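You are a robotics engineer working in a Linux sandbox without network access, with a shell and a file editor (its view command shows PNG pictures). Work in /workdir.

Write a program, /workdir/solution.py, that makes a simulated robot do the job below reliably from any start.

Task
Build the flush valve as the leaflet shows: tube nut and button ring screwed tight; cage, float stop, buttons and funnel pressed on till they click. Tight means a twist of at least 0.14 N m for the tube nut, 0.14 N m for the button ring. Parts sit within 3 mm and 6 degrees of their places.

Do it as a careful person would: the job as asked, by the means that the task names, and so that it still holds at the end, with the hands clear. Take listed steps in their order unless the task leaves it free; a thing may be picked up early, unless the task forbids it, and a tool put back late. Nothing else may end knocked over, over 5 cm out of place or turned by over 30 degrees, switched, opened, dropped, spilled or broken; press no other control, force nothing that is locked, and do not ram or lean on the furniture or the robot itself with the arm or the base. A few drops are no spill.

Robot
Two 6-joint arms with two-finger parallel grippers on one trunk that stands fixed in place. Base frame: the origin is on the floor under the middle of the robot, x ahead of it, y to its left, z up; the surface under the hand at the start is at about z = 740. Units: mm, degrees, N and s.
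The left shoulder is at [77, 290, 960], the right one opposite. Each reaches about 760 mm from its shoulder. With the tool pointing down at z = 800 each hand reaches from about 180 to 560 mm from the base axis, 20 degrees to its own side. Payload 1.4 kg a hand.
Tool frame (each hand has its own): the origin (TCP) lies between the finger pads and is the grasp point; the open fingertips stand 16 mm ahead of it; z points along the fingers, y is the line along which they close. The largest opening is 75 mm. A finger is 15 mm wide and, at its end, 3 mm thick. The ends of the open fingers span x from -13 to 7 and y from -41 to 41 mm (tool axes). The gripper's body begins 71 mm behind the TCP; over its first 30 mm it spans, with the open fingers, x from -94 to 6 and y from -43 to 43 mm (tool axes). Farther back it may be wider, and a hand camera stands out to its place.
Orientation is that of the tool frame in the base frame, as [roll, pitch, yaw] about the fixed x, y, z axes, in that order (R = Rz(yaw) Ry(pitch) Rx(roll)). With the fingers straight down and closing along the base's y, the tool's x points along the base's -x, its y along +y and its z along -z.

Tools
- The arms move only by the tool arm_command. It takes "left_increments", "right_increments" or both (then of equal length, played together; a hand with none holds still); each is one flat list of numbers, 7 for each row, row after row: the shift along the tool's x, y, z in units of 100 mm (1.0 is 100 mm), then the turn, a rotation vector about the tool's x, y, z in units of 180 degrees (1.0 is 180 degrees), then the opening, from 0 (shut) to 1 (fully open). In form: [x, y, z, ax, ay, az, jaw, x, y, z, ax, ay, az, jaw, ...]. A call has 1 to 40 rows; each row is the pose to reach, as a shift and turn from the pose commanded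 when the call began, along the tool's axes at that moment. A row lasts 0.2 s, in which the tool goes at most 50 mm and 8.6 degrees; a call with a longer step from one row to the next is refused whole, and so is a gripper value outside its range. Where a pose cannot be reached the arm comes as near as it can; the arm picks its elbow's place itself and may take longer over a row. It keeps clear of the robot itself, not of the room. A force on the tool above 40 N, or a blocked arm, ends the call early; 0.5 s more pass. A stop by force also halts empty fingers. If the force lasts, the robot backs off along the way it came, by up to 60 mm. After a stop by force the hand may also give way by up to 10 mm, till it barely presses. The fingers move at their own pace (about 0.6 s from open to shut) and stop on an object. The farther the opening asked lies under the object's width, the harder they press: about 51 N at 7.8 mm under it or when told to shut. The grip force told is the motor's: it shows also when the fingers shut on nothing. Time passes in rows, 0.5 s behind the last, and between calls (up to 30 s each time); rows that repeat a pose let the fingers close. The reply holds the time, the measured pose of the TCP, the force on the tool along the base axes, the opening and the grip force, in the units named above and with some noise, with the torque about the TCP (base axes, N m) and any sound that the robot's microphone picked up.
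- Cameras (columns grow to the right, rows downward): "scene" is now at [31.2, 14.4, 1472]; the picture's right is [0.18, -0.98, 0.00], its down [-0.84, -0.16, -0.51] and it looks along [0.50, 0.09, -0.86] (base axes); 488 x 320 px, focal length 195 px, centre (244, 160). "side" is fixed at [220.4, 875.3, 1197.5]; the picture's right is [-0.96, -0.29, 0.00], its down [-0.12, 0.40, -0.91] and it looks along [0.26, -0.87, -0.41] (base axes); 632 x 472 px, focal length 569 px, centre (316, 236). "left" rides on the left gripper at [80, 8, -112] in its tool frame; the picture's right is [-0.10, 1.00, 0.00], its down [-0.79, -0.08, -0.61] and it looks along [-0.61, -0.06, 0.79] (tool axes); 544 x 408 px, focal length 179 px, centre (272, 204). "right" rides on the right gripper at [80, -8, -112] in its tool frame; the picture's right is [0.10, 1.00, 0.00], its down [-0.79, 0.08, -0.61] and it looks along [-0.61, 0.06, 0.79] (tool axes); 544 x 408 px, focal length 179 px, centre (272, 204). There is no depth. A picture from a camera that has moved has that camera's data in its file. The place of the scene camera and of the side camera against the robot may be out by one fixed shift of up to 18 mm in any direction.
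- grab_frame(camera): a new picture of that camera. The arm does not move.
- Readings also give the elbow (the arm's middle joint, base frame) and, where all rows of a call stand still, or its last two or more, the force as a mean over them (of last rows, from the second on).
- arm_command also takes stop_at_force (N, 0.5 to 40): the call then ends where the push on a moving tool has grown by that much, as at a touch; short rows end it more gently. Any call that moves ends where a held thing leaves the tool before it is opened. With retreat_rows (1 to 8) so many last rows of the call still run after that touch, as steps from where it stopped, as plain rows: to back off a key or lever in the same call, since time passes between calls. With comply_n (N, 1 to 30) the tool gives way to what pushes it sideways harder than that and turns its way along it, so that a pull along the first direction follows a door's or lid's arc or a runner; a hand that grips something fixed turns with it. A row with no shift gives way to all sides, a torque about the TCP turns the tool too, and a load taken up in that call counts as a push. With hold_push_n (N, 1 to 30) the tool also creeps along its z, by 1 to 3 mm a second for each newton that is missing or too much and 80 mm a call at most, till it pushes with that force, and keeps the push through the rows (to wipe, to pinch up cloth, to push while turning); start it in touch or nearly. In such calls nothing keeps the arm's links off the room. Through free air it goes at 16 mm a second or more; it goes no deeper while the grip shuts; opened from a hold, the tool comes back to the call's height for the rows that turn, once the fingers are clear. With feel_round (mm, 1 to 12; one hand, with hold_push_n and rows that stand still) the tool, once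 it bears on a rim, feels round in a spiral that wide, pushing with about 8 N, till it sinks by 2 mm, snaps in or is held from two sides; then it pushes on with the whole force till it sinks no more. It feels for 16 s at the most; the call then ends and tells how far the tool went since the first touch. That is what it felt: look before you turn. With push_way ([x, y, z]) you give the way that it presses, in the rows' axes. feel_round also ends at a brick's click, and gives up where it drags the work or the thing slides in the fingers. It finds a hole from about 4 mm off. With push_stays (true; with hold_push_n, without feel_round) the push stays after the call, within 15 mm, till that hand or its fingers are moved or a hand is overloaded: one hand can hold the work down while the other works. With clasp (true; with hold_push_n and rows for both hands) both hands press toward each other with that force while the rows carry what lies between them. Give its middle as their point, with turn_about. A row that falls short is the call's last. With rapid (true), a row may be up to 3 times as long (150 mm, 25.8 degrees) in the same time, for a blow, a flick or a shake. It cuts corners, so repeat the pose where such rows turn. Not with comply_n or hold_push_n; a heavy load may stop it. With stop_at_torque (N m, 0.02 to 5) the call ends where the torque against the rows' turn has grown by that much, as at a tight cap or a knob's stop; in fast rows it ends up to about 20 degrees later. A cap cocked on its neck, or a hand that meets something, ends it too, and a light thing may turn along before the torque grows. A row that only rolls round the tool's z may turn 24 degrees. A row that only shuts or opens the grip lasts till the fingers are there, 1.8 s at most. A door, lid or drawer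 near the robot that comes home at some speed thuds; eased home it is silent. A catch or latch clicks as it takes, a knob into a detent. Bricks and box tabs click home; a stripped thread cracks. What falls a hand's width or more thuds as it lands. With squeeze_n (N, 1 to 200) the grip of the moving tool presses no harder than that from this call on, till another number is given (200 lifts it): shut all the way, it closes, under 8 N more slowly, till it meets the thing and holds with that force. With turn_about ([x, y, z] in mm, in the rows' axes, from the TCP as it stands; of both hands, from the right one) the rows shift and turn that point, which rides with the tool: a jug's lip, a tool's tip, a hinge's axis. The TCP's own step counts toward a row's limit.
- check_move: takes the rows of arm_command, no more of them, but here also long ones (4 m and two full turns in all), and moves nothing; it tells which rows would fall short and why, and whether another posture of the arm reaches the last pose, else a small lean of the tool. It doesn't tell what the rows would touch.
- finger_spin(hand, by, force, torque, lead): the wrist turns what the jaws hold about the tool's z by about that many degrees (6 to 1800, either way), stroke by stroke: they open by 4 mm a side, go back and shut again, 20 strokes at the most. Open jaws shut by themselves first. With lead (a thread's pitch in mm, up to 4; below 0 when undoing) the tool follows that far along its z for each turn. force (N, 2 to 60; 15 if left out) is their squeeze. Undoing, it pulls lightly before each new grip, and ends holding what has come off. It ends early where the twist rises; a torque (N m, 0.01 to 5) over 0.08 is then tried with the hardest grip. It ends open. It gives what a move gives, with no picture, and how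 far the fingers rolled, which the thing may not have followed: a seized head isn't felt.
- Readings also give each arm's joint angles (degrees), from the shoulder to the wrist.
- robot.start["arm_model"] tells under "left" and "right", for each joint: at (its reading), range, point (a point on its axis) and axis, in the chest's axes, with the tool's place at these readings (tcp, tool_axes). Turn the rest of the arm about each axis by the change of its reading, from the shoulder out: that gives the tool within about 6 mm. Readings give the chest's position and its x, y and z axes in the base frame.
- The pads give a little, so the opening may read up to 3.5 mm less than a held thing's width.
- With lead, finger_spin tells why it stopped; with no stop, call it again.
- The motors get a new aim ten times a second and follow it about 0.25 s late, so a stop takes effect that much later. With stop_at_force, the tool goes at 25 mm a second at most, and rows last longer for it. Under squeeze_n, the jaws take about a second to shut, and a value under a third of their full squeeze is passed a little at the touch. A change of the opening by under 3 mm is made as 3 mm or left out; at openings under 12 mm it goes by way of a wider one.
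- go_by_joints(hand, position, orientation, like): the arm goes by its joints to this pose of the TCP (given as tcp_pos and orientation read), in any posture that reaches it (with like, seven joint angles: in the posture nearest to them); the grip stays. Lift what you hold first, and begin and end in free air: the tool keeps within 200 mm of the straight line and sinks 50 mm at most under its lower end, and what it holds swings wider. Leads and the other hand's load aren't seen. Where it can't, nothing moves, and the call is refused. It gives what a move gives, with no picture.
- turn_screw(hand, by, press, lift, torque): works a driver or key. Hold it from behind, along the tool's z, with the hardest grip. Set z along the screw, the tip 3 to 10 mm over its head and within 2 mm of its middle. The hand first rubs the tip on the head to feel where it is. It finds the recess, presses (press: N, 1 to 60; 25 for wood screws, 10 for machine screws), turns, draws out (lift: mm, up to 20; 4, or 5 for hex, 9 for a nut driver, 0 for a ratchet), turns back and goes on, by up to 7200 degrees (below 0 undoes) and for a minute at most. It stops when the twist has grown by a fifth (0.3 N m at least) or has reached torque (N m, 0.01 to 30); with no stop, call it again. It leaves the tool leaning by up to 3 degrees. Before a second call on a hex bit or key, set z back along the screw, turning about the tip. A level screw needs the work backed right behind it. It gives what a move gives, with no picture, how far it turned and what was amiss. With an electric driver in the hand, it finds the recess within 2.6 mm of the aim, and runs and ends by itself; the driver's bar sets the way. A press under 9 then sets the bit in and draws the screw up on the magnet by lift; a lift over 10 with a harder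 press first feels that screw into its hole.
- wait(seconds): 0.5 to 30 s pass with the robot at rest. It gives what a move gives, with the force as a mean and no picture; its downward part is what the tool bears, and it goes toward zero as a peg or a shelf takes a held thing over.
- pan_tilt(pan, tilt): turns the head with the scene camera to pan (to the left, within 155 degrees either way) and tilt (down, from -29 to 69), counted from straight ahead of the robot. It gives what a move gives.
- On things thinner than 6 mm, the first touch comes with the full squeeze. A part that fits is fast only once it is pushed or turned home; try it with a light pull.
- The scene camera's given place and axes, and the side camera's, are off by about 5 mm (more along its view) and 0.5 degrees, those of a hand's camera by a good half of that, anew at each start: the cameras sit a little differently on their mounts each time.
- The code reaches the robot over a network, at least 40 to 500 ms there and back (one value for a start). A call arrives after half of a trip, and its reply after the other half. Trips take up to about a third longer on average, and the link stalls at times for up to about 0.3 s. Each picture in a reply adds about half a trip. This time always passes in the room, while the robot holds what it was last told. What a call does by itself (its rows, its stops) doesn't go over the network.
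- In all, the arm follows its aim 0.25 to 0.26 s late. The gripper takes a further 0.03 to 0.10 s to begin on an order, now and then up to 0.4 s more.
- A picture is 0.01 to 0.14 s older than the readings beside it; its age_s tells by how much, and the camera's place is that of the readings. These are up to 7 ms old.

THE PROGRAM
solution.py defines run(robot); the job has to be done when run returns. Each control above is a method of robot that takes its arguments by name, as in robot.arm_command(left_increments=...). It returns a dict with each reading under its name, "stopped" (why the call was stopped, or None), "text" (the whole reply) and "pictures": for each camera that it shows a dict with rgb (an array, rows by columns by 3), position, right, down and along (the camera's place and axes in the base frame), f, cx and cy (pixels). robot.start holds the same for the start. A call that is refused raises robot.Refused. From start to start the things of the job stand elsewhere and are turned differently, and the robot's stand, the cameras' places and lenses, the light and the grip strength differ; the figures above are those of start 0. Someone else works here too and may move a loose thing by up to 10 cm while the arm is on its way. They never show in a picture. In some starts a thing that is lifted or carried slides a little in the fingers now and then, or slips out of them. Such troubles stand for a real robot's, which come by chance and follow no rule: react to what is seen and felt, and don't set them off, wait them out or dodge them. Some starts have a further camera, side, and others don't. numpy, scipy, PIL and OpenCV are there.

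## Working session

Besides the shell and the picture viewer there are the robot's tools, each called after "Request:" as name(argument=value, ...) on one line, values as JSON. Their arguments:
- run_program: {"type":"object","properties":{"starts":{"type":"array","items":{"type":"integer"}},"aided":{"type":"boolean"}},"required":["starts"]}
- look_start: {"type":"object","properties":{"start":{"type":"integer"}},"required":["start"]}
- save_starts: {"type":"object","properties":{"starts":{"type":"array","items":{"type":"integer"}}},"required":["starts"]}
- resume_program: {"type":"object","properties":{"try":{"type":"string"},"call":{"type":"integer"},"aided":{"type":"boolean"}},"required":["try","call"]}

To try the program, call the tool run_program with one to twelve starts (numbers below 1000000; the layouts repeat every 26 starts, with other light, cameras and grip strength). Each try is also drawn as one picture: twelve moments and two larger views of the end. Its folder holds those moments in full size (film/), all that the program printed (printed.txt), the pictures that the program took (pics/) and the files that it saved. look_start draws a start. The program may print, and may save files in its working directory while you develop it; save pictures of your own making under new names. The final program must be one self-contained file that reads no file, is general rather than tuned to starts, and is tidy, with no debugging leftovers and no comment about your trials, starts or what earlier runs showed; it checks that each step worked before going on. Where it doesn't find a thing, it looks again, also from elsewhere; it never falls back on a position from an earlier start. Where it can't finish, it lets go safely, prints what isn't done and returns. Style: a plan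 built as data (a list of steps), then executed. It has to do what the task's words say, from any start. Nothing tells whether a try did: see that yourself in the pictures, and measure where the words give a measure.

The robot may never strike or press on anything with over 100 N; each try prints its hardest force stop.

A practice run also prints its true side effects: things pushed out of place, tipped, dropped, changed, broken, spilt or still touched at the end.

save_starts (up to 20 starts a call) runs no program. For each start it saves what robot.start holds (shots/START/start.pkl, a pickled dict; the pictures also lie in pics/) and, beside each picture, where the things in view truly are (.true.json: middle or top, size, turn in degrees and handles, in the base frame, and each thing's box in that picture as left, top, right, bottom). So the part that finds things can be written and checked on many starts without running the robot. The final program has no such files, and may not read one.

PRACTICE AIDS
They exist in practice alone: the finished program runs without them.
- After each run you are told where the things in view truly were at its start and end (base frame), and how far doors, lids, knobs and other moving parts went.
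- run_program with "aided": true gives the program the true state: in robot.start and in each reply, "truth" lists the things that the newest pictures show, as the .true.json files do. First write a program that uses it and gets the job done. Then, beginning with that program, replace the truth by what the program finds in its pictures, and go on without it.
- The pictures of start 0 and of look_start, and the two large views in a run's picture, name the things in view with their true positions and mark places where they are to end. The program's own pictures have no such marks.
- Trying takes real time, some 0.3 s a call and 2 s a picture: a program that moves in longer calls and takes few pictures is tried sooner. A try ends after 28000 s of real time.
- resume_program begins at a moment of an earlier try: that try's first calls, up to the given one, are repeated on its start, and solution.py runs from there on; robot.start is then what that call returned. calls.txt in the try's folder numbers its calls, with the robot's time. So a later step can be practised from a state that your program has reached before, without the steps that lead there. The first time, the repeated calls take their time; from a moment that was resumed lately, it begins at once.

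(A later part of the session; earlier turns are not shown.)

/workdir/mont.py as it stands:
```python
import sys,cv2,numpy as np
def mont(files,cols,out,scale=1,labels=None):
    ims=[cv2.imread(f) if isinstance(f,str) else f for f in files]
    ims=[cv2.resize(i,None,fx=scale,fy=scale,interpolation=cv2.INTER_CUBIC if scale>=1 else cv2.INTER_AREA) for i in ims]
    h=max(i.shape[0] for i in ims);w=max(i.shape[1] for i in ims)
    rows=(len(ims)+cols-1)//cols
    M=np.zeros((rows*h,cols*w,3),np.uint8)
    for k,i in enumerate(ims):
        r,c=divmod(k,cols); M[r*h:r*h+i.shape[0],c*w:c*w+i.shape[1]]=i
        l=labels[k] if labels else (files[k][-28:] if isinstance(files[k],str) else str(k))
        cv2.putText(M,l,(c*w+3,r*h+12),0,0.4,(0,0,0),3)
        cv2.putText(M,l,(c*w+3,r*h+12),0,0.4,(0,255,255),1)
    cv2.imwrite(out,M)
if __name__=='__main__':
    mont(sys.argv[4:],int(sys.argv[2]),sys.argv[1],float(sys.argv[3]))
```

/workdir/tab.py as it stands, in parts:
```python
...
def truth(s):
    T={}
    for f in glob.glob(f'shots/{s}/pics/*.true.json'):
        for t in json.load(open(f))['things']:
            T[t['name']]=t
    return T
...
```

```bash
cd /workdir; ls -R runs/004_start1 | head -40; cat runs/004_start1/calls.txt; grep -v "^right_\|^left_\|^chest\|^head" runs/004_start1/printed.txt | cut -c1-600; grep "tcp_pos" runs/004_start1/printed.txt | grep -v ==| cut -c1-100
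```

```text
runs/004_start1:
calls.txt
film
film.png
pics
printed.txt
solution.py

runs/004_start1/film:
00_0s.png
01_0s.png
02_6s.png
03_6s.png
04_6s.png
05_6s.png
06_15s.png
07_15s.png
08_15s.png
09_15s.png
10_15s.png
11_15s.png

runs/004_start1/pics:
000_left.json
000_left.png
000_right.json
000_right.png
000_scene.json
000_scene.png
000_side.json
000_side.png
003_left.json
003_left.png
1 0.9 s arm_command
2 2.6 s wait
3 2.9 s grab_frame
4 3.3 s check_move
5 4.7 s pan_tilt
6 5.9 s go_by_joints
7 15.1 s arm_command
/workdir/runs/004_start1 ['.link', 'solution.py', 'printed.txt', 'pics'] 3.13.15 (main, Aug  5 2026, 12:25:43) [GCC 15.3.0] 2 True
['Refused', 'start']
dict_keys(['stopped', 'text', 'time_s', 'left_tcp_pos', 'left_orientation', 'left_contact_force', 'left_ft_torque', 'left_opening', 'left_gripper_force', 'left_joint angles', 'left_elbow', 'right_tcp_pos', 'right_orientation', 'right_contact_force', 'right_ft_torque', 'right_opening', 'right_gripper_force', 'right_joint angles', 'right_elbow', 'chest position', 'chest axes', 'head pan, tilt', 'truth', 'pictures', 'arm_model'])
[{'name': 'valve foot', 'centre': [487.0, -53.0, 790.0], 'size': [150.0, 72.0, 100.0], 'yaw': 89.0, 'tilt': 0, 'foot_top_z': [740.0, 840.0]}, {'name': 'valve seal', 'centre': [415.0, 79.0, 747.0], 'size': [47.0, 47.0, 14.0], 'yaw': 35.0, 'tilt': 0, 'foot_top_z': [740.0, 754.0]}, {'name': 'valve piston', 'centre': [589.0, 240.0, 774.0], 'size': [43.0, 43.0, 68.0], 'yaw': 112.0, 'tilt': 0, 'foot_top_z': [740.0, 808.0]}, {'name': 'ring float', 'centre': [299.0, -40.0, 755.0], 'size': [43.0, 43.0, 30.0], 'yaw': -25.0, 'tilt': 0, 'foot_top_z': [740.0, 770.0]}, {'name': 'overflow tube', 'centre': [4
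== arm 0.5 ['stopped', 'text', 'time_s', 'left_tcp_pos', 'left_orientation', 'left_contact_force', 'left_ft_torque', 'left_opening', 'left_gripper_force', 'left_joint angles', 'left_elbow', 'right_tcp_pos', 'right_orientation', 'right_contact_force', 'right_ft_torque', 'right_opening', 'right_gripper_force', 'right_joint angles', 'right_elbow', "left joints allow a turn about the tool's z of", 'chest position', 'chest axes', 'head pan, tilt', 'truth', 'pictures'] []
time_s: 0.9
left joints allow a turn about the tool's z of: [160.0, -80.0]
== wait 0.87 ['stopped', 'text', 'time_s', 'left_tcp_pos', 'left_orientation', 'left_contact_force', 'left_mean force', 'left_ft_torque', 'left_opening', 'left_gripper_force', 'left_joint angles', 'left_elbow', 'right_tcp_pos', 'right_orientation', 'right_contact_force', 'right_mean force', 'right_ft_torque', 'right_opening', 'right_gripper_force', 'right_joint angles', 'right_elbow', 'chest position', 'chest axes', 'head pan, tilt', 'truth', 'pictures'] []
time_s: 2.6
== grab 0.49 ['stopped', 'text', 'taken', 'truth', 'pictures'] ['left']
taken
[{'name': 'valve foot', 'centre': [487.0, -53.0, 790.0], 'size': [150.0, 72.0, 100.0], 'yaw': 89.0, 'tilt': 0, 'foot_top_z': [740.0, 840.0]}, {'name': 'valve seal', 'centre': [415.0, 79.0, 747.0], 'size': [47.0, 47.0, 14.0], 'yaw': 35.0, 'tilt': 0, 'foot_top_z': [740.0, 754.0]}, {'name': 'valve piston', 'centre': [589.0, 240.0, 774.0], 'size': [43.0, 43.0, 68.0], 'yaw': 112.0, 'tilt': 0, 'foot_top_z': [740.0, 808.0]}, {'name': 'ring float', 'centre': [299.0, -40.0, 755.0], 'size': [43.0, 43.0, 30.0], 'yaw': -25.0, 'tilt': 0, 'foot_top_z': [740.0, 770.0]}, {'name': 'overflow tube', 'centre': [4
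== check 0.26 ['stopped', 'text', 'left hand would fall short', 'truth', 'pictures'] []
left hand would fall short: row 2 (row 2: joint 4 at its end (1 is at the shoulder); short by 365.0 mm and 0.0 degrees; no clear posture reaches the last pose from here)
== pan 0.67 ['stopped', 'text', 'time_s', 'left_tcp_pos', 'left_orientation', 'left_contact_force', 'left_ft_torque', 'left_opening', 'left_gripper_force', 'left_joint angles', 'left_elbow', 'right_tcp_pos', 'right_orientation', 'right_contact_force', 'right_ft_torque', 'right_opening', 'right_gripper_force', 'right_joint angles', 'right_elbow', 'chest position', 'chest axes', 'head pan, tilt', 'truth', 'pictures'] []
time_s: 4.7
== go 0.65 ['stopped', 'text', 'time_s', 'left_tcp_pos', 'left_orientation', 'left_contact_force', 'left_ft_torque', 'left_opening', 'left_gripper_force', 'left_joint angles', 'left_elbow', 'right_tcp_pos', 'right_orientation', 'right_contact_force', 'right_ft_torque', 'right_opening', 'right_gripper_force', 'right_joint angles', 'right_elbow', 'chest position', 'chest axes', 'head pan, tilt', 'truth', 'pictures'] []
time_s: 5.9
== arm 4.38 ['stopped', 'text', 'time_s', 'left_tcp_pos', 'left_orientation', 'left_contact_force', 'left_mean force', 'left_ft_torque', 'left_opening', 'left_gripper_force', 'left_joint angles', 'left_elbow', 'right_tcp_pos', 'right_orientation', 'right_contact_force', 'right_mean force', 'right_ft_torque', 'right_opening', 'right_gripper_force', 'right_joint angles', 'right_elbow', "left joints allow a turn about the tool's z of", 'chest position', 'chest axes', 'head pan, tilt', 'truth', 'pictures'] []
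time_s: 15.1
left joints allow a turn about the tool's z of: [160.0, -80.0]
dict_keys(['stopped', 'text', 'time_s', 'left_tcp_pos', 'left_orientation', 'left_contact_force', 'l
left_tcp_pos: [323.1, 85.2, 935.9]
right_tcp_pos: [306.7, -249.1, 1023.0]
left_tcp_pos: [322.7, 84.9, 936.1]
right_tcp_pos: [306.7, -249.1, 1023.0]
left_tcp_pos: [322.7, 84.9, 936.0]
right_tcp_pos: [306.7, -249.1, 1023.0]
left_tcp_pos: [322.5, 84.6, 935.9]
right_tcp_pos: [301.4, -299.2, 950.2]
left_tcp_pos: [322.6, 85.0, 934.4]
right_tcp_pos: [300.6, -299.3, 950.3]
```

View /workdir/runs/004_start1/film.png

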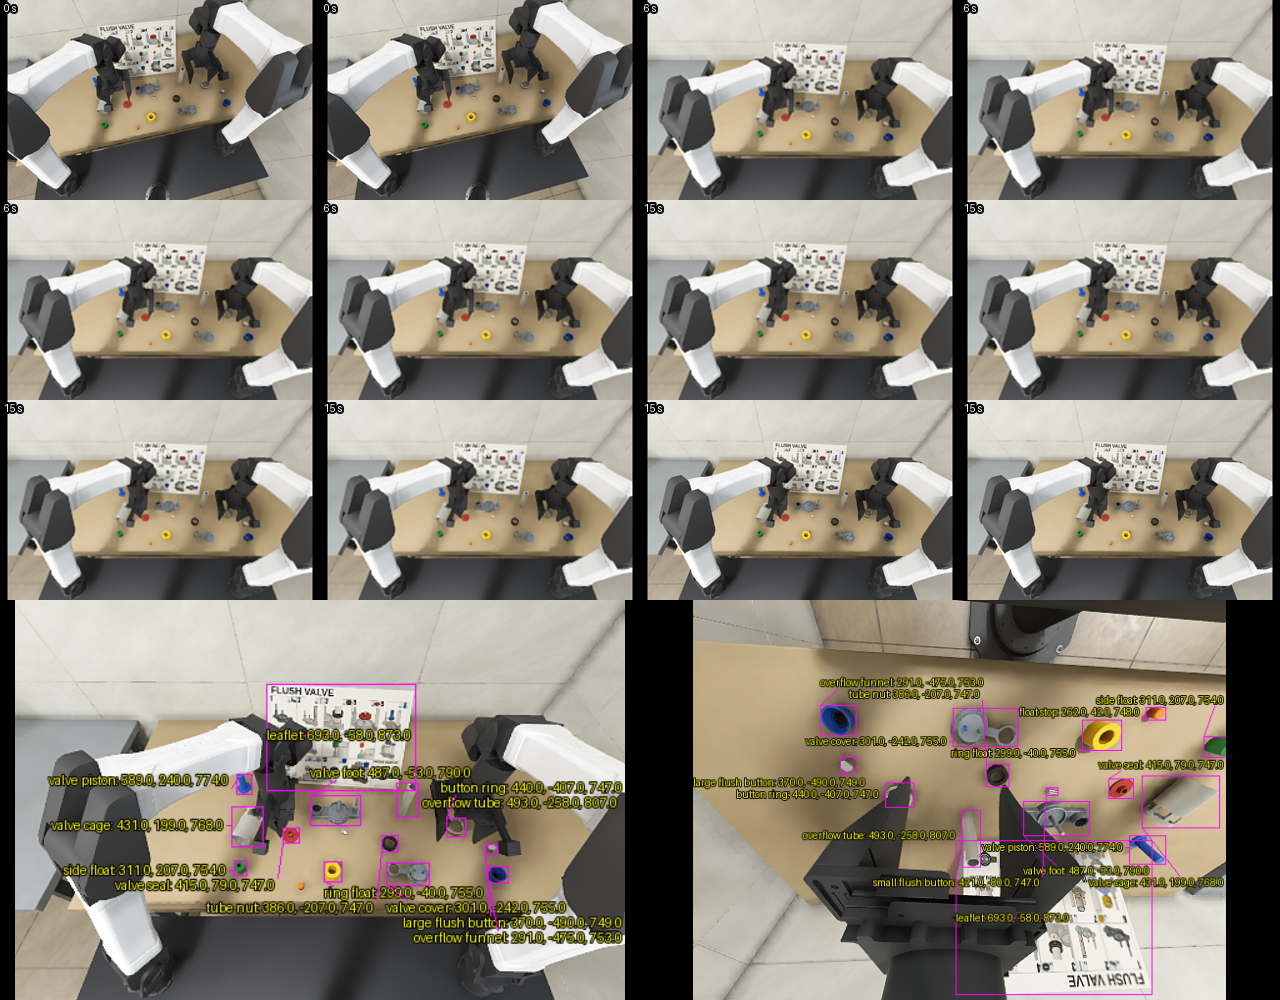

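```bash
cd /workdir; cat > xlib.py <<'E'
"""exploration library"""
import numpy as np, pickle, time
from scipy.spatial.transform import Rotation as Rot
np.set_printoptions(precision=2,suppress=True,linewidth=170)
rad,deg=np.radians,np.degrees
def rx(a): c,s=np.cos(rad(a)),np.sin(rad(a)); return np.array([[1,0,0],[0,c,-s],[0,s,c]])
def ry(a): c,s=np.cos(rad(a)),np.sin(rad(a)); return np.array([[c,0,s],[0,1,0],[-s,0,c]])
def rz(a): c,s=np.cos(rad(a)),np.sin(rad(a)); return np.array([[c,-s,0],[s,c,0],[0,0,1]])
R0=np.diag([-1.,1,-1])
def pose(R,p):
    T=np.eye(4);T[:3,:3]=R;T[:3,3]=p;return T
def inv(T): return pose(T[:3,:3].T,-T[:3,:3].T@T[:3,3])
def down(h=0,lean=0,side=0): return rz(h)@ry(-lean)@rx(side)@R0
def rv(R): return deg(Rot.from_matrix(R).as_rotvec())
def fromrv(v): return Rot.from_rotvec(rad(v)).as_matrix()
SIDE={'left':1,'right':-1}
LO=np.array([-148,-88,2,-88,2,-118.]);HI=np.array([173,118,175,88,178,118.])
OFF=np.array([44,0,166.3])
L1,L2,A2=264.,np.hypot(245,60),deg(np.arctan2(60,245))
def fk(h,q,full=False):
    s=SIDE[h]; Z=rz(-s*q[0]); b=np.array([60,300*s,960.])
    sh=b+Z@[20,0,0]; el=sh+Z@ry(q[1])@[0,0,264]; wr=el+Z@ry(q[1]+q[2]-90)@[245,0,60]
    P=Z@ry(q[1]+q[2]+q[3]-180); W=wr+P@[0,0,-74]
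    R=P@rx(s*(q[4]-90))@rz(s*q[5])@R0
    T=pose(R,W+R@OFF)
    if full:
        ax=[np.array([0,0,-s]),Z[:,1],Z[:,1],Z[:,1],s*P[:,0],-s*R[:,2]]
        return T,np.array([b,sh,el,wr,W,W]),np.array(ax)
    return T
def ik(h,T):
    s=SIDE[h];R=T[:3,:3];W=T[:3,3]-R@OFF-[60,300*s,960]
    psi=deg(np.arctan2(W[1],W[0])); M=rz(-psi)@R@R0
    a=deg(np.arcsin(np.clip(-M[1,2],-1,1)));phi=deg(np.arctan2(M[0,2],M[2,2]));b=deg(np.arctan2(M[1,0],M[1,1]))
    r=np.hypot(W[0],W[1])-20+74*np.sin(rad(phi)); z=W[2]+74*np.cos(rad(phi)); d=np.hypot(r,z)
    if d>L1+L2-0.01: return None
    al=deg(np.arccos(np.clip((L1**2+d*d-L2**2)/(2*L1*d),-1,1))); be=deg(np.arccos(np.clip((L1**2+L2**2-d*d)/(2*L1*L2),-1,1)))
    q2=deg(np.arctan2(r,z))-al; q4=180-be+A2
    return np.array([-s*psi,q2,q4,phi+180-q2-q4,90+s*a,s*b])
def margin(h,T):
    q=ik(h,T)
    if q is None: return -99
    return min((q-LO).min(),(HI-q).min(),q[2]-A2-8)
def interp(A,B,n):
    v=rv(A[:3,:3].T@B[:3,:3])
    return [pose(A[:3,:3]@fromrv(v*t),A[:3,3]+(B[:3,3]-A[:3,3])*t) for t in np.arange(1,n+1)/n]
def campose(p):
    R=np.array([p['right'],p['down'],p['along']]).T
    u,_,vt=np.linalg.svd(R); return pose(u@vt,p['position'])
class Bot:
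    def __init__(s,robot):
        s.robot=robot; s.r=robot.start; s.cmd={h:s.T(h) for h in SIDE}; s.jaw={h:min(1,s.r[h+'_opening']/75) for h in SIDE}
        s.shots=[]; s.f=open('log.txt','w'); s.truth={}; s.upd(robot.start); s.n=0
    def log(s,*a): print(*a,file=s.f,flush=True)
    def upd(s,r):
        for t in r.get('truth') or []: s.truth[t['name']]=t
        if 'left_tcp_pos' in r: s.r=r
        return r
    def T(s,h): return pose(Rot.from_euler('xyz',s.r[h+'_orientation'],degrees=True).as_matrix(),s.r[h+'_tcp_pos'])
    def q(s,h): return np.delete(np.array(s.r[h+'_joint angles']),2)
    def F(s,h): return np.array(s.r[h+'_contact_force'])
    def rows(s,h,Ts,jaw=None,**k):
        if jaw is not None: s.jaw[h]=jaw
        for i in range(0,len(Ts),40):
            I=inv(s.cmd[h]); L=[]
            for T in Ts[i:i+40]:
                D=I@T; L+=list(D[:3,3]/100)+list(rv(D[:3,:3])/180)+[s.jaw[h]]
            r=s.upd(s.robot.arm_command(**{h+'_increments':[float(x) for x in L]},**k)); s.n+=1
            s.cmd[h]=Ts[i:i+40][-1]
            if r['stopped']:
                s.log('STOP',r['stopped']); s.cmd[h]=s.T(h); break
        return r
    def line(s,h,T,mm=30,dg=7,jaw=None,hold=0,**k):
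        D=inv(s.cmd[h])@T; n=int(max(np.linalg.norm(D[:3,3])/mm,np.linalg.norm(rv(D[:3,:3]))/dg))+1
        return s.rows(h,interp(s.cmd[h],T,n)+[T]*hold,jaw,**k)
    def joint(s,h,T,mm=40,dg=7.5,jaw=None,hold=0,**k):
        a,b=ik(h,s.cmd[h]),ik(h,T); n=1
        while True:
            Ts=[fk(h,a+(b-a)*t) for t in np.arange(n+1)/n]
            if all(np.linalg.norm((inv(A)@B)[:3,3])<mm and np.linalg.norm(rv((inv(A)@B)[:3,:3]))<dg for A,B in zip(Ts,Ts[1:])): break
            n+=1
        return s.rows(h,Ts[1:]+[T]*hold,jaw,**k)
    def snap(s,cam,tag=''):
        r=s.upd(s.robot.grab_frame(camera=cam)); s.n+=1; p=dict(r['pictures'][cam]); p['tag']=tag; p['cam']=cam
        p['read']={k:v for k,v in s.r.items() if k not in('pictures','text','truth')}; p['truth']=dict(s.truth)
        s.shots.append(p); return p
    def save(s): pickle.dump(s.shots,open('shots.pkl','wb'))
E
python3 - <<'E'
import sys; sys.path.insert(0,'/workdir')
from xlib import *
for st in [0,5,9]:
  d=pickle.load(open(f'/workdir/shots/{st}/start.pkl','rb'))
  for h in SIDE:
    T=pose(Rot.from_euler('xyz',d[h+'_orientation'],degrees=True).as_matrix(),d[h+'_tcp_pos'])
    q=np.delete(d[h+'_joint angles'],2)
    print(ik(h,T)-q, (fk(h,q)-T)[:3,3]); print((inv(T)@campose(d['pictures'][h]))[:3].ravel().round(4).tolist())
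E
cat > solution.py <<'E'
import sys; sys.path.insert(0,'/workdir')
from xlib import *
def run(robot):
    b=Bot(robot)
    L=b.truth['leaflet']; c=np.array(L['centre']); hd=L['yaw']+90; Z=rz(hd)
    for h,ys in(('left',[160,80,0]),('right',[-160,-80,0])):
        home=b.cmd[h].copy()
        b.joint(h,pose(down(hd,25),c*[1,1,0]+Z@[-200,ys[0],1000]))
        for y in ys:
            for z in ([970,915,865] if y!=ys[1] else [865,915,970]):
                x=-96+(z-740)*0.51-55
                for back in range(0,100,5):
                    T=pose(down(hd,30),c*[1,1,0]+Z@[x-back,y,z])
                    if margin(h,T)>2: break
                if h=='right' and y<-100 and z<900: continue
                b.line(h,T,hold=2); b.snap(h,f'{y},{z}'); b.log(h,y,z,back,b.T(h)[:3,3]-T[:3,3])
        b.line(h,pose(down(hd,25),c*[1,1,0]+Z@[-220,ys[0],1000]))
        b.joint(h,pose(down(),[300,330*SIDE[h],1000]))
    b.save()
E
```

```text
[ 0.01 -0.03  0.03 -0.02 -0.04  0.01] [ 0.16  0.14 -0.04]
[-0.0986, -0.7859, -0.6104, 79.5817, 0.9951, -0.0778, -0.0607, 6.815, 0.0002, -0.6134, 0.7898, -111.4795]
[ 0.04 -0.07  0.01  0.04  0.04  0.04] [ 0.24 -0.   -0.33]
[0.0974, -0.7863, -0.6102, 79.8957, 0.9952, 0.078, 0.0584, -7.5968, 0.0017, -0.6129, 0.7901, -110.9904]
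[ 0.01 -0.03  0.01 -0.02  0.05  0.01] [-0.08 -0.09 -0.08]
[-0.0966, -0.7876, -0.6086, 78.2075, 0.9953, -0.0759, -0.0598, 7.2368, 0.0008, -0.6116, 0.7912, -110.404]
[ 0.03 -0.04  0.01 -0.05  0.08  0.02] [-0.11  0.17 -0.12]
[0.0988, -0.7868, -0.6092, 80.2687, 0.9951, 0.0775, 0.0612, -7.7173, -0.0009, -0.6123, 0.7906, -111.0027]
[ 0.11 -0.01  0.02  0.03 -0.02  0.11] [-0.04  0.67  0.02]
[-0.0984, -0.7873, -0.6087, 80.8706, 0.9951, -0.0777, -0.0604, 8.1872, 0.0002, -0.6117, 0.7911, -111.5122]
[ 0.03 -0.05  0.04 -0.07  0.    0.03] [-0.06 -0.2  -0.03]
[0.0977, -0.7878, -0.6082, 79.612, 0.9952, 0.0769, 0.0602, -8.0655, -0.0006, -0.6112, 0.7915, -111.0175]
```

Request:
run_program(starts=[1], aided=true)

```text
start 1: the program ran to its end; ended at 47 s after 40 calls; force stops 0; side effects: none; picture: runs/005_start1/film.png
truly, at the start (base frame, mm): valve foot middle [487.0, -53.0, 790.0], turned 89.0 degrees; valve seal middle [415.0, 79.0, 747.0], turned 35.0 degrees; valve piston middle [589.0, 240.0, 774.0], turned 112.0 degrees; ring float middle [299.0, -40.0, 755.0], turned -25.0 degrees; overflow tube middle [493.0, -258.0, 807.0], turned -94.0 degrees; side float middle [311.0, 207.0, 754.0], turned -119.0 degrees; valve cover middle [301.0, -242.0, 755.0], turned 80.0 degrees; tube nut middle [386.0, -207.0, 747.0], turned 53.0 degrees; valve cage middle [431.0, 199.0, 768.0], turned -107.0 degrees; float stop middle [262.0, 42.0, 748.0], turned -90.0 degrees; button ring middle [440.0, -407.0, 747.0], turned 142.0 degrees; large flush button middle [370.0, -490.0, 749.0], turned 126.0 degrees; small flush button middle [421.0, -80.0, 747.0], turned 78.0 degrees; overflow funnel middle [291.0, -475.0, 753.0], turned 124.0 degrees; leaflet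 middle [693.0, -58.0, 873.0], turned -94.0 degrees
truly, at the end (base frame, mm): valve foot middle [487.0, -53.0, 790.0], turned 89.0 degrees; valve seal middle [415.0, 79.0, 747.0], turned 35.0 degrees; valve piston middle [589.0, 240.0, 774.0], turned 112.0 degrees; ring float middle [299.0, -40.0, 755.0], turned -25.0 degrees; overflow tube middle [493.0, -258.0, 807.0], turned -94.0 degrees; side float middle [311.0, 207.0, 754.0], turned -119.0 degrees; valve cover middle [301.0, -242.0, 755.0], turned 80.0 degrees; tube nut middle [386.0, -207.0, 747.0], turned 53.0 degrees; valve cage middle [431.0, 199.0, 768.0], turned -107.0 degrees; float stop middle [262.0, 42.0, 748.0], turned -90.0 degrees; button ring middle [440.0, -407.0, 747.0], turned 142.0 degrees; large flush button middle [370.0, -490.0, 749.0], turned 126.0 degrees; small flush button middle [421.0, -80.0, 747.0], turned 78.0 degrees; overflow funnel middle [291.0, -475.0, 753.0], turned 124.0 degrees
```

```bash
cd /workdir; cat runs/005_start1/log.txt; python3 - <<'E'
import pickle,cv2,numpy as np
from mont import mont
S=pickle.load(open('runs/005_start1/shots.pkl','rb'))
mont([s['rgb'][::-1,::-1,::-1].copy() for s in S],4,'v/a.png',0.9,[f"{i} {s['cam']} {s['tag']}" for i,s in enumerate(S)])
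E
```

```text
left 160 970 95 [-2.37 -1.39  4.7 ]
left 160 915 40 [-1.26 -0.31  3.4 ]
left 160 865 0 [-1.02  0.2   3.6 ]
left 80 865 30 [0.08 0.12 2.5 ]
left 80 915 70 [  0.85   1.9  -11.9 ]
left 80 970 95 [ -2.19   1.92 -48.7 ]
left 0 970 95 [  1.99  78.72 -45.2 ]
left 0 915 95 [ -3.73  82.57 -54.4 ]
left 0 865 80 [  2.54  77.83 -42.3 ]
right -160 970 45 [-1.13  1.72 -5.3 ]
right -160 915 0 [0.86 1.5  5.  ]
right -80 865 0 [-0.28 -0.88 -0.8 ]
right -80 915 15 [1.24 1.75 9.  ]
right -80 970 75 [ 0.72  0.12 -3.3 ]
right 0 970 95 [  4.09 -45.18  -6.4 ]
right 0 915 60 [  8.45 -43.39   1.5 ]
right 0 865 15 [  6.2  -45.43   1.4 ]
```

View /workdir/v/a.png

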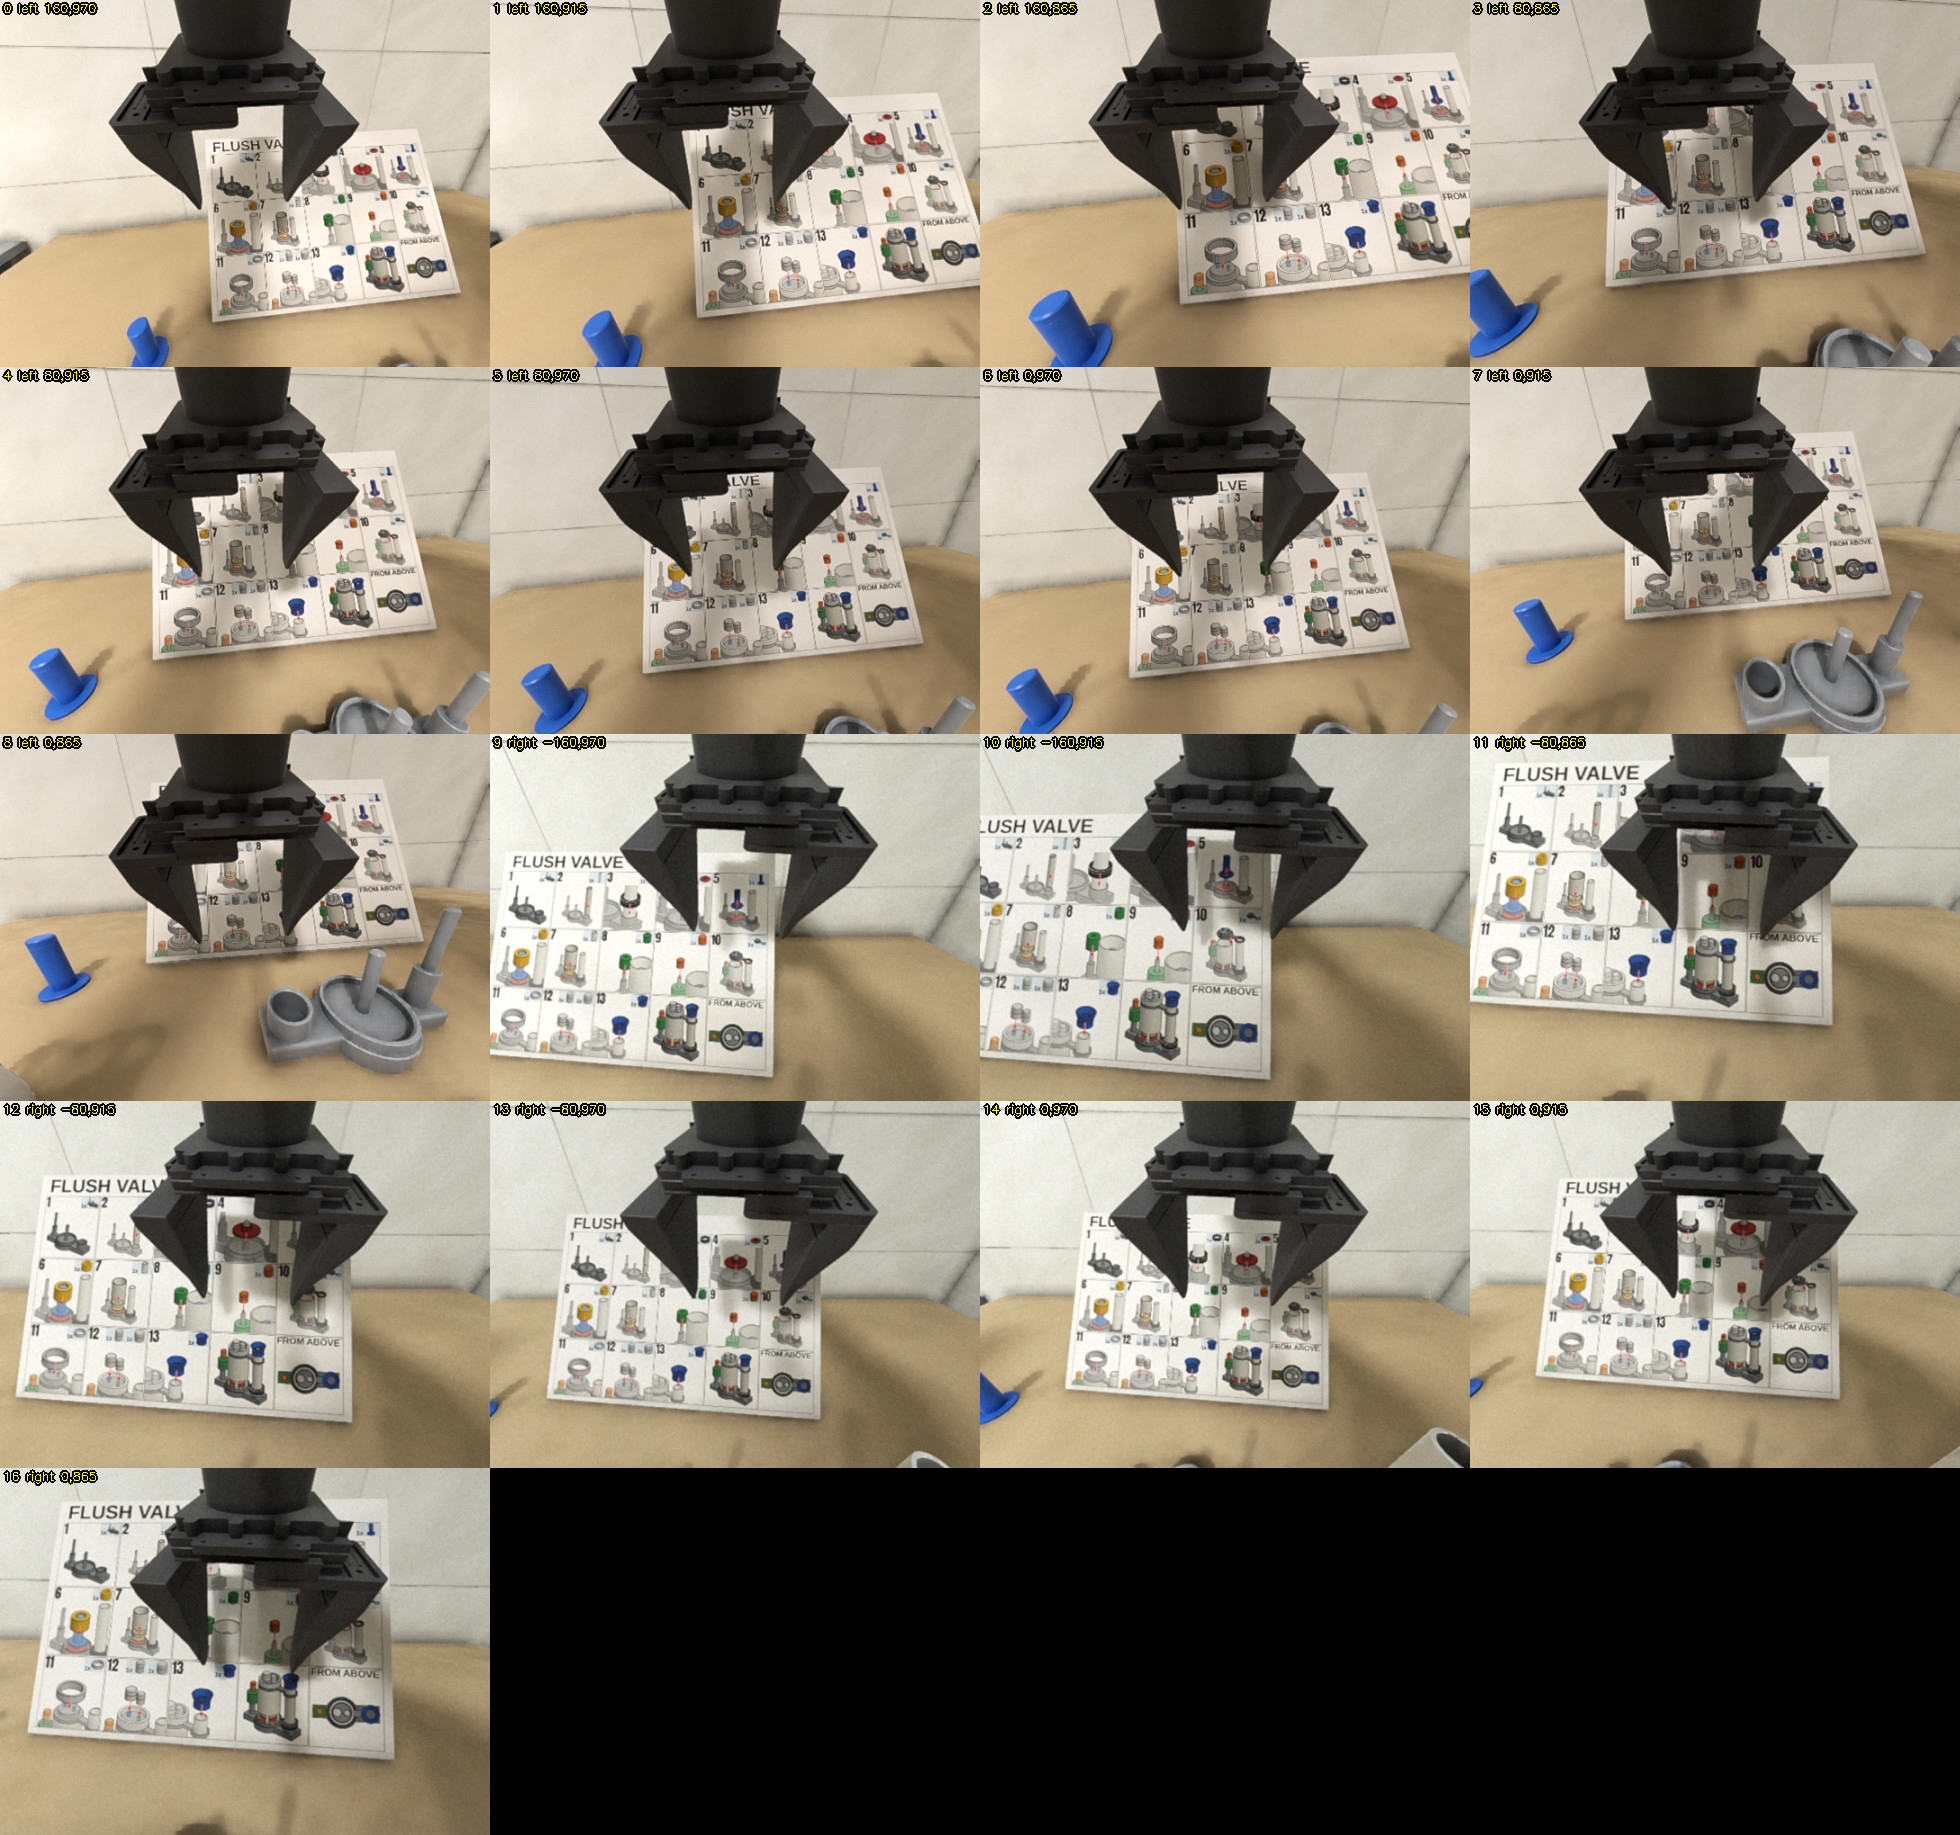

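```bash
cd /workdir; python3 - <<'E'
import pickle,cv2,numpy as np
from mont import mont
S=pickle.load(open('runs/005_start1/shots.pkl','rb'))
im=lambda i:S[i]['rgb'][::-1,::-1,::-1].copy()
a=im(2)[215:335,220:544]; b=im(11)[205:325,100:424]; c=im(10)[100:220,0:324]
cv2.imwrite('v/a.png',cv2.resize(np.vstack([a,b,c]),None,fx=4.5,fy=4.5,interpolation=cv2.INTER_LANCZOS4))
E
```

```text
(no output)
```

View /workdir/v/a.png

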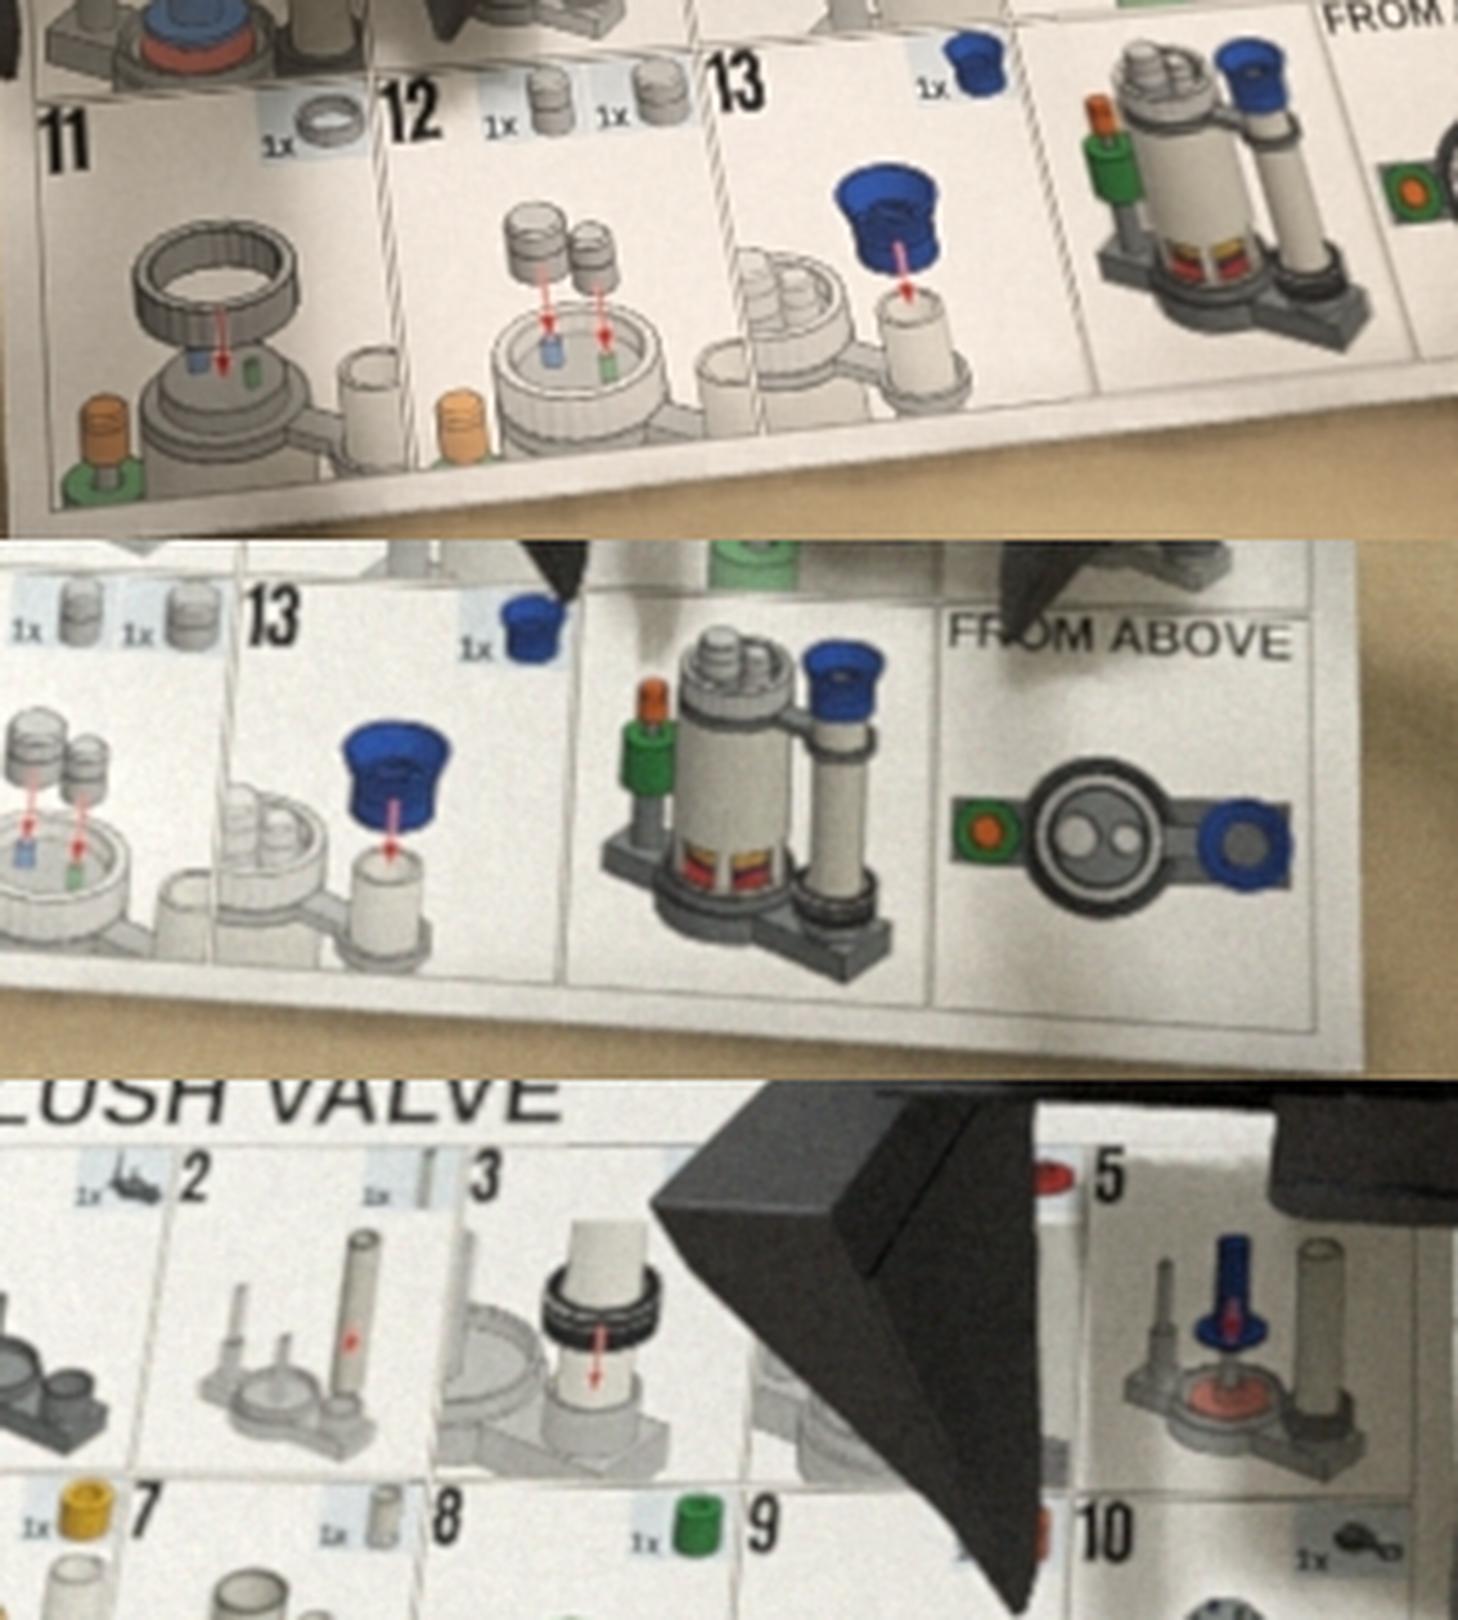

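```bash
cd /workdir; python3 - <<'E'
s=open('xlib.py').read()
s=s.replace("""        if 'left_tcp_pos' in r: s.r=r
""","""        if 'left_tcp_pos' in r:
            s.r=r
            ex={k:v for k,v in r.items() if not(k.startswith(('left_','right_','chest','head')) or 'joints allow' in k or k in('text','truth','pictures','time_s','arm_model')) and v}
            if ex: s.log('  EXTRA',r['time_s'],ex)
            ex=[l for l in r['text'].split('\\n') if l.split(':')[0] not in r]
            if ex: s.log('  TEXT',r['time_s'],ex)
""")
open('xlib.py','w').write(s)
E
python3 - <<'E'
import sys; sys.path.insert(0,'/workdir')
from xlib import *
import pickle
# viewer poses
for h in SIDE:
  s=SIDE[h]
  for z in (950,1000,1050):
    V=pose(down(-s*70,80),[400,0,z]); o='left' if h=='right' else 'right'
    P=V[:3,:3]@[85,0,-25]+V[:3,3]
    print(h,z,ik(h,V),P)
    for name,R in dict(under=down(s*110,90),u2=down(s*100,60),side=down(s*30,0),s2=down(s*20,30),s3=down(s*20,60),s4=down(s*20,90),r=down(s*100,85)@rz(s*90),r2=down(s*100,85)@rz(-s*90)).items():
        print('   ',name,ik(o,pose(R,P)),round(margin(o,pose(R,P))))
  break
E
```

```text
left 950 [ 28.14  12.07 136.87 -45.62  48.91  -8.84] [386.53  37.01 870.63]
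    under [ 25.24  49.53 113.46 -72.99   5.24  -0.  ] 3
    u2 [ 31.95  30.79 104.74  11.55  36.56 -51.13] 35
    side [44.55 68.14 23.57 88.29 90.   14.55] 0
    s2 [ 48.53  31.37  91.54  30.19 103.82  25.21] 58
    s3 [ 54.34  21.65 124.81 -21.5  119.24  18.86] 50
    s4 [ 58.71  40.94 138.87 -89.81 128.71   0.  ] -2
    r [ 24.48  52.59 107.88 -51.18  15.3   71.35] 13
    r2 [  28.05   45.19  131.28  -70.7    18.71 -104.97] 13
left 1000 [ 28.14   4.2  131.66 -32.54  48.91  -8.84] [386.53  37.01 920.63]
    under [ 25.24  40.47 114.35 -64.82   5.24  -0.  ] 3
    u2 [ 31.95  25.9   99.62  21.57  36.56 -51.13] 35
    side None -99
    s2 [ 48.53  28.63  84.04  40.43 103.82  25.21] 48
    s3 [ 54.34  14.75 120.3  -10.09 119.24  18.86] 55
    s4 [ 58.71  28.34 139.95 -78.29 128.71   0.  ] 10
    r [ 24.48  43.89 108.98 -43.58  15.3   71.35] 13
    r2 [  28.05   33.77  132.73  -60.73   18.71 -104.97] 13
left 1050 [ 28.14  -1.   124.38 -20.06  48.91  -8.84] [386.53  37.01 970.63]
    under [ 25.24  32.48 113.06 -55.54   5.24  -0.  ] 3
    u2 [ 31.95  22.78  92.27  32.03  36.56 -51.13] 35
    side None -99
    s2 [ 48.53  27.93  73.7   51.48 103.82  25.21] 37
    s3 [ 54.34   9.94 113.7    1.33 119.24  18.86] 59
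    s4 [ 58.71  17.02 138.38 -65.41 128.71   0.  ] 23
    r [ 24.48  36.22 107.92 -34.85  15.3   71.35] 13
    r2 [  28.05   23.39  131.74  -49.37   18.71 -104.97] 13
```

```bash
cd /workdir; cat > solution.py <<'E'
import sys; sys.path.insert(0,'/workdir')
from xlib import *
def run(robot):
    b=Bot(robot)
    b.joint('right',pose(down(20,30),[350,-300,1000]))
    V=pose(down(-70,60),[400,90,1080]); b.joint('left',V,hold=2)
    for j in (1,0.75,0.5,0.25,0):
        b.line('left',V,jaw=j,hold=3); b.snap('left',f'jaw{j}')
    b.line('left',V,jaw=1,hold=3)
    P=np.array([440,-40,960.])
    for n,R in dict(a=down(20,60),b=down(20,90),c=down(60,80)@rz(90),d=down(60,80)@rz(-90),e=down(100,70),f=down(100,85)@rz(90)).items():
        T=pose(R,P); b.log(n,ik('right',T))
        if margin('right',T)<2: continue
        b.joint('right',T,jaw=0.5,hold=3); b.snap('left',n); b.snap('side',n)
    b.save()
E
```

```text
(no output)
```

Request:
run_program(starts=[1])

```text
start 1: the program ran to its end; ended at 47 s after 31 calls; force stops 0; side effects: none; picture: runs/006_start1/film.png
truly, at the start (base frame, mm): valve foot middle [487.0, -53.0, 790.0], turned 89.0 degrees; valve seal middle [415.0, 79.0, 747.0], turned 35.0 degrees; valve piston middle [589.0, 240.0, 774.0], turned 112.0 degrees; ring float middle [299.0, -40.0, 755.0], turned -25.0 degrees; overflow tube middle [493.0, -258.0, 807.0], turned -94.0 degrees; side float middle [311.0, 207.0, 754.0], turned -119.0 degrees; valve cover middle [301.0, -242.0, 755.0], turned 80.0 degrees; tube nut middle [386.0, -207.0, 747.0], turned 53.0 degrees; valve cage middle [431.0, 199.0, 768.0], turned -107.0 degrees; float stop middle [262.0, 42.0, 748.0], turned -90.0 degrees; button ring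 middle [440.0, -407.0, 747.0], turned 142.0 degrees; large flush button middle [370.0, -490.0, 749.0], turned 126.0 degrees; small flush button middle [421.0, -80.0, 747.0], turned 78.0 degrees; overflow funnel middle [291.0, -475.0, 753.0], turned 124.0 degrees; leaflet middle [693.0, -58.0, 873.0], turned -94.0 degrees
truly, at the end (base frame, mm): valve foot middle [487.0, -53.0, 790.0], turned 89.0 degrees; valve seal middle [415.0, 79.0, 747.0], turned 35.0 degrees; valve piston middle [589.0, 240.0, 774.0], turned 112.0 degrees; ring float middle [299.0, -40.0, 755.0], turned -25.0 degrees; overflow tube middle [493.0, -258.0, 807.0], turned -94.0 degrees; side float middle [311.0, 207.0, 754.0], turned -119.0 degrees; valve cover middle [301.0, -242.0, 755.0], turned 80.0 degrees; tube nut middle [386.0, -207.0, 747.0], turned 53.0 degrees; valve cage middle [431.0, 199.0, 768.0], turned -107.0 degrees; float stop middle [262.0, 42.0, 748.0], turned -90.0 degrees; button ring middle [440.0, -407.0, 747.0], turned 142.0 degrees; large flush button middle [370.0, -490.0, 749.0], turned 126.0 degrees; small flush button middle [421.0, -80.0, 747.0], turned 78.0 degrees; overflow funnel middle [291.0, -475.0, 753.0], turned 124.0 degrees; leaflet middle [693.0, -58.0, 873.0], turned -94.0 degrees
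```

```bash
cd /workdir; cat runs/006_start1/log.txt; python3 - <<'E'
import pickle,cv2,numpy as np
from mont import mont
S=pickle.load(open('runs/006_start1/shots.pkl','rb'))
S=[s for s in S if s['tag'] not in('jaw0.75','jaw0.25')]
mont([s['rgb'][::-1,::-1,::-1].copy() if s['cam']!='side' else s['rgb'][:408,:544,::-1].copy() for s in S],4,'v/a.png',0.9,[f"{i} {s['cam']} {s['tag']}" for i,s in enumerate(S)])
E
```

```text
a [ 39.44   6.51 121.2   -6.24 106.75  10.01]
b [ 42.24  15.26 145.14 -70.41 112.24   0.  ]
c [ 15.96  22.46 132.82 -51.5   46.8   80.47]
d [ 28.33  14.45 146.4  -59.14  58.86 -96.11]
e [ 16.64  30.61  86.55  45.21  21.03 -71.2 ]
f [13.01 43.29 87.4  18.3   5.84 31.14]
```

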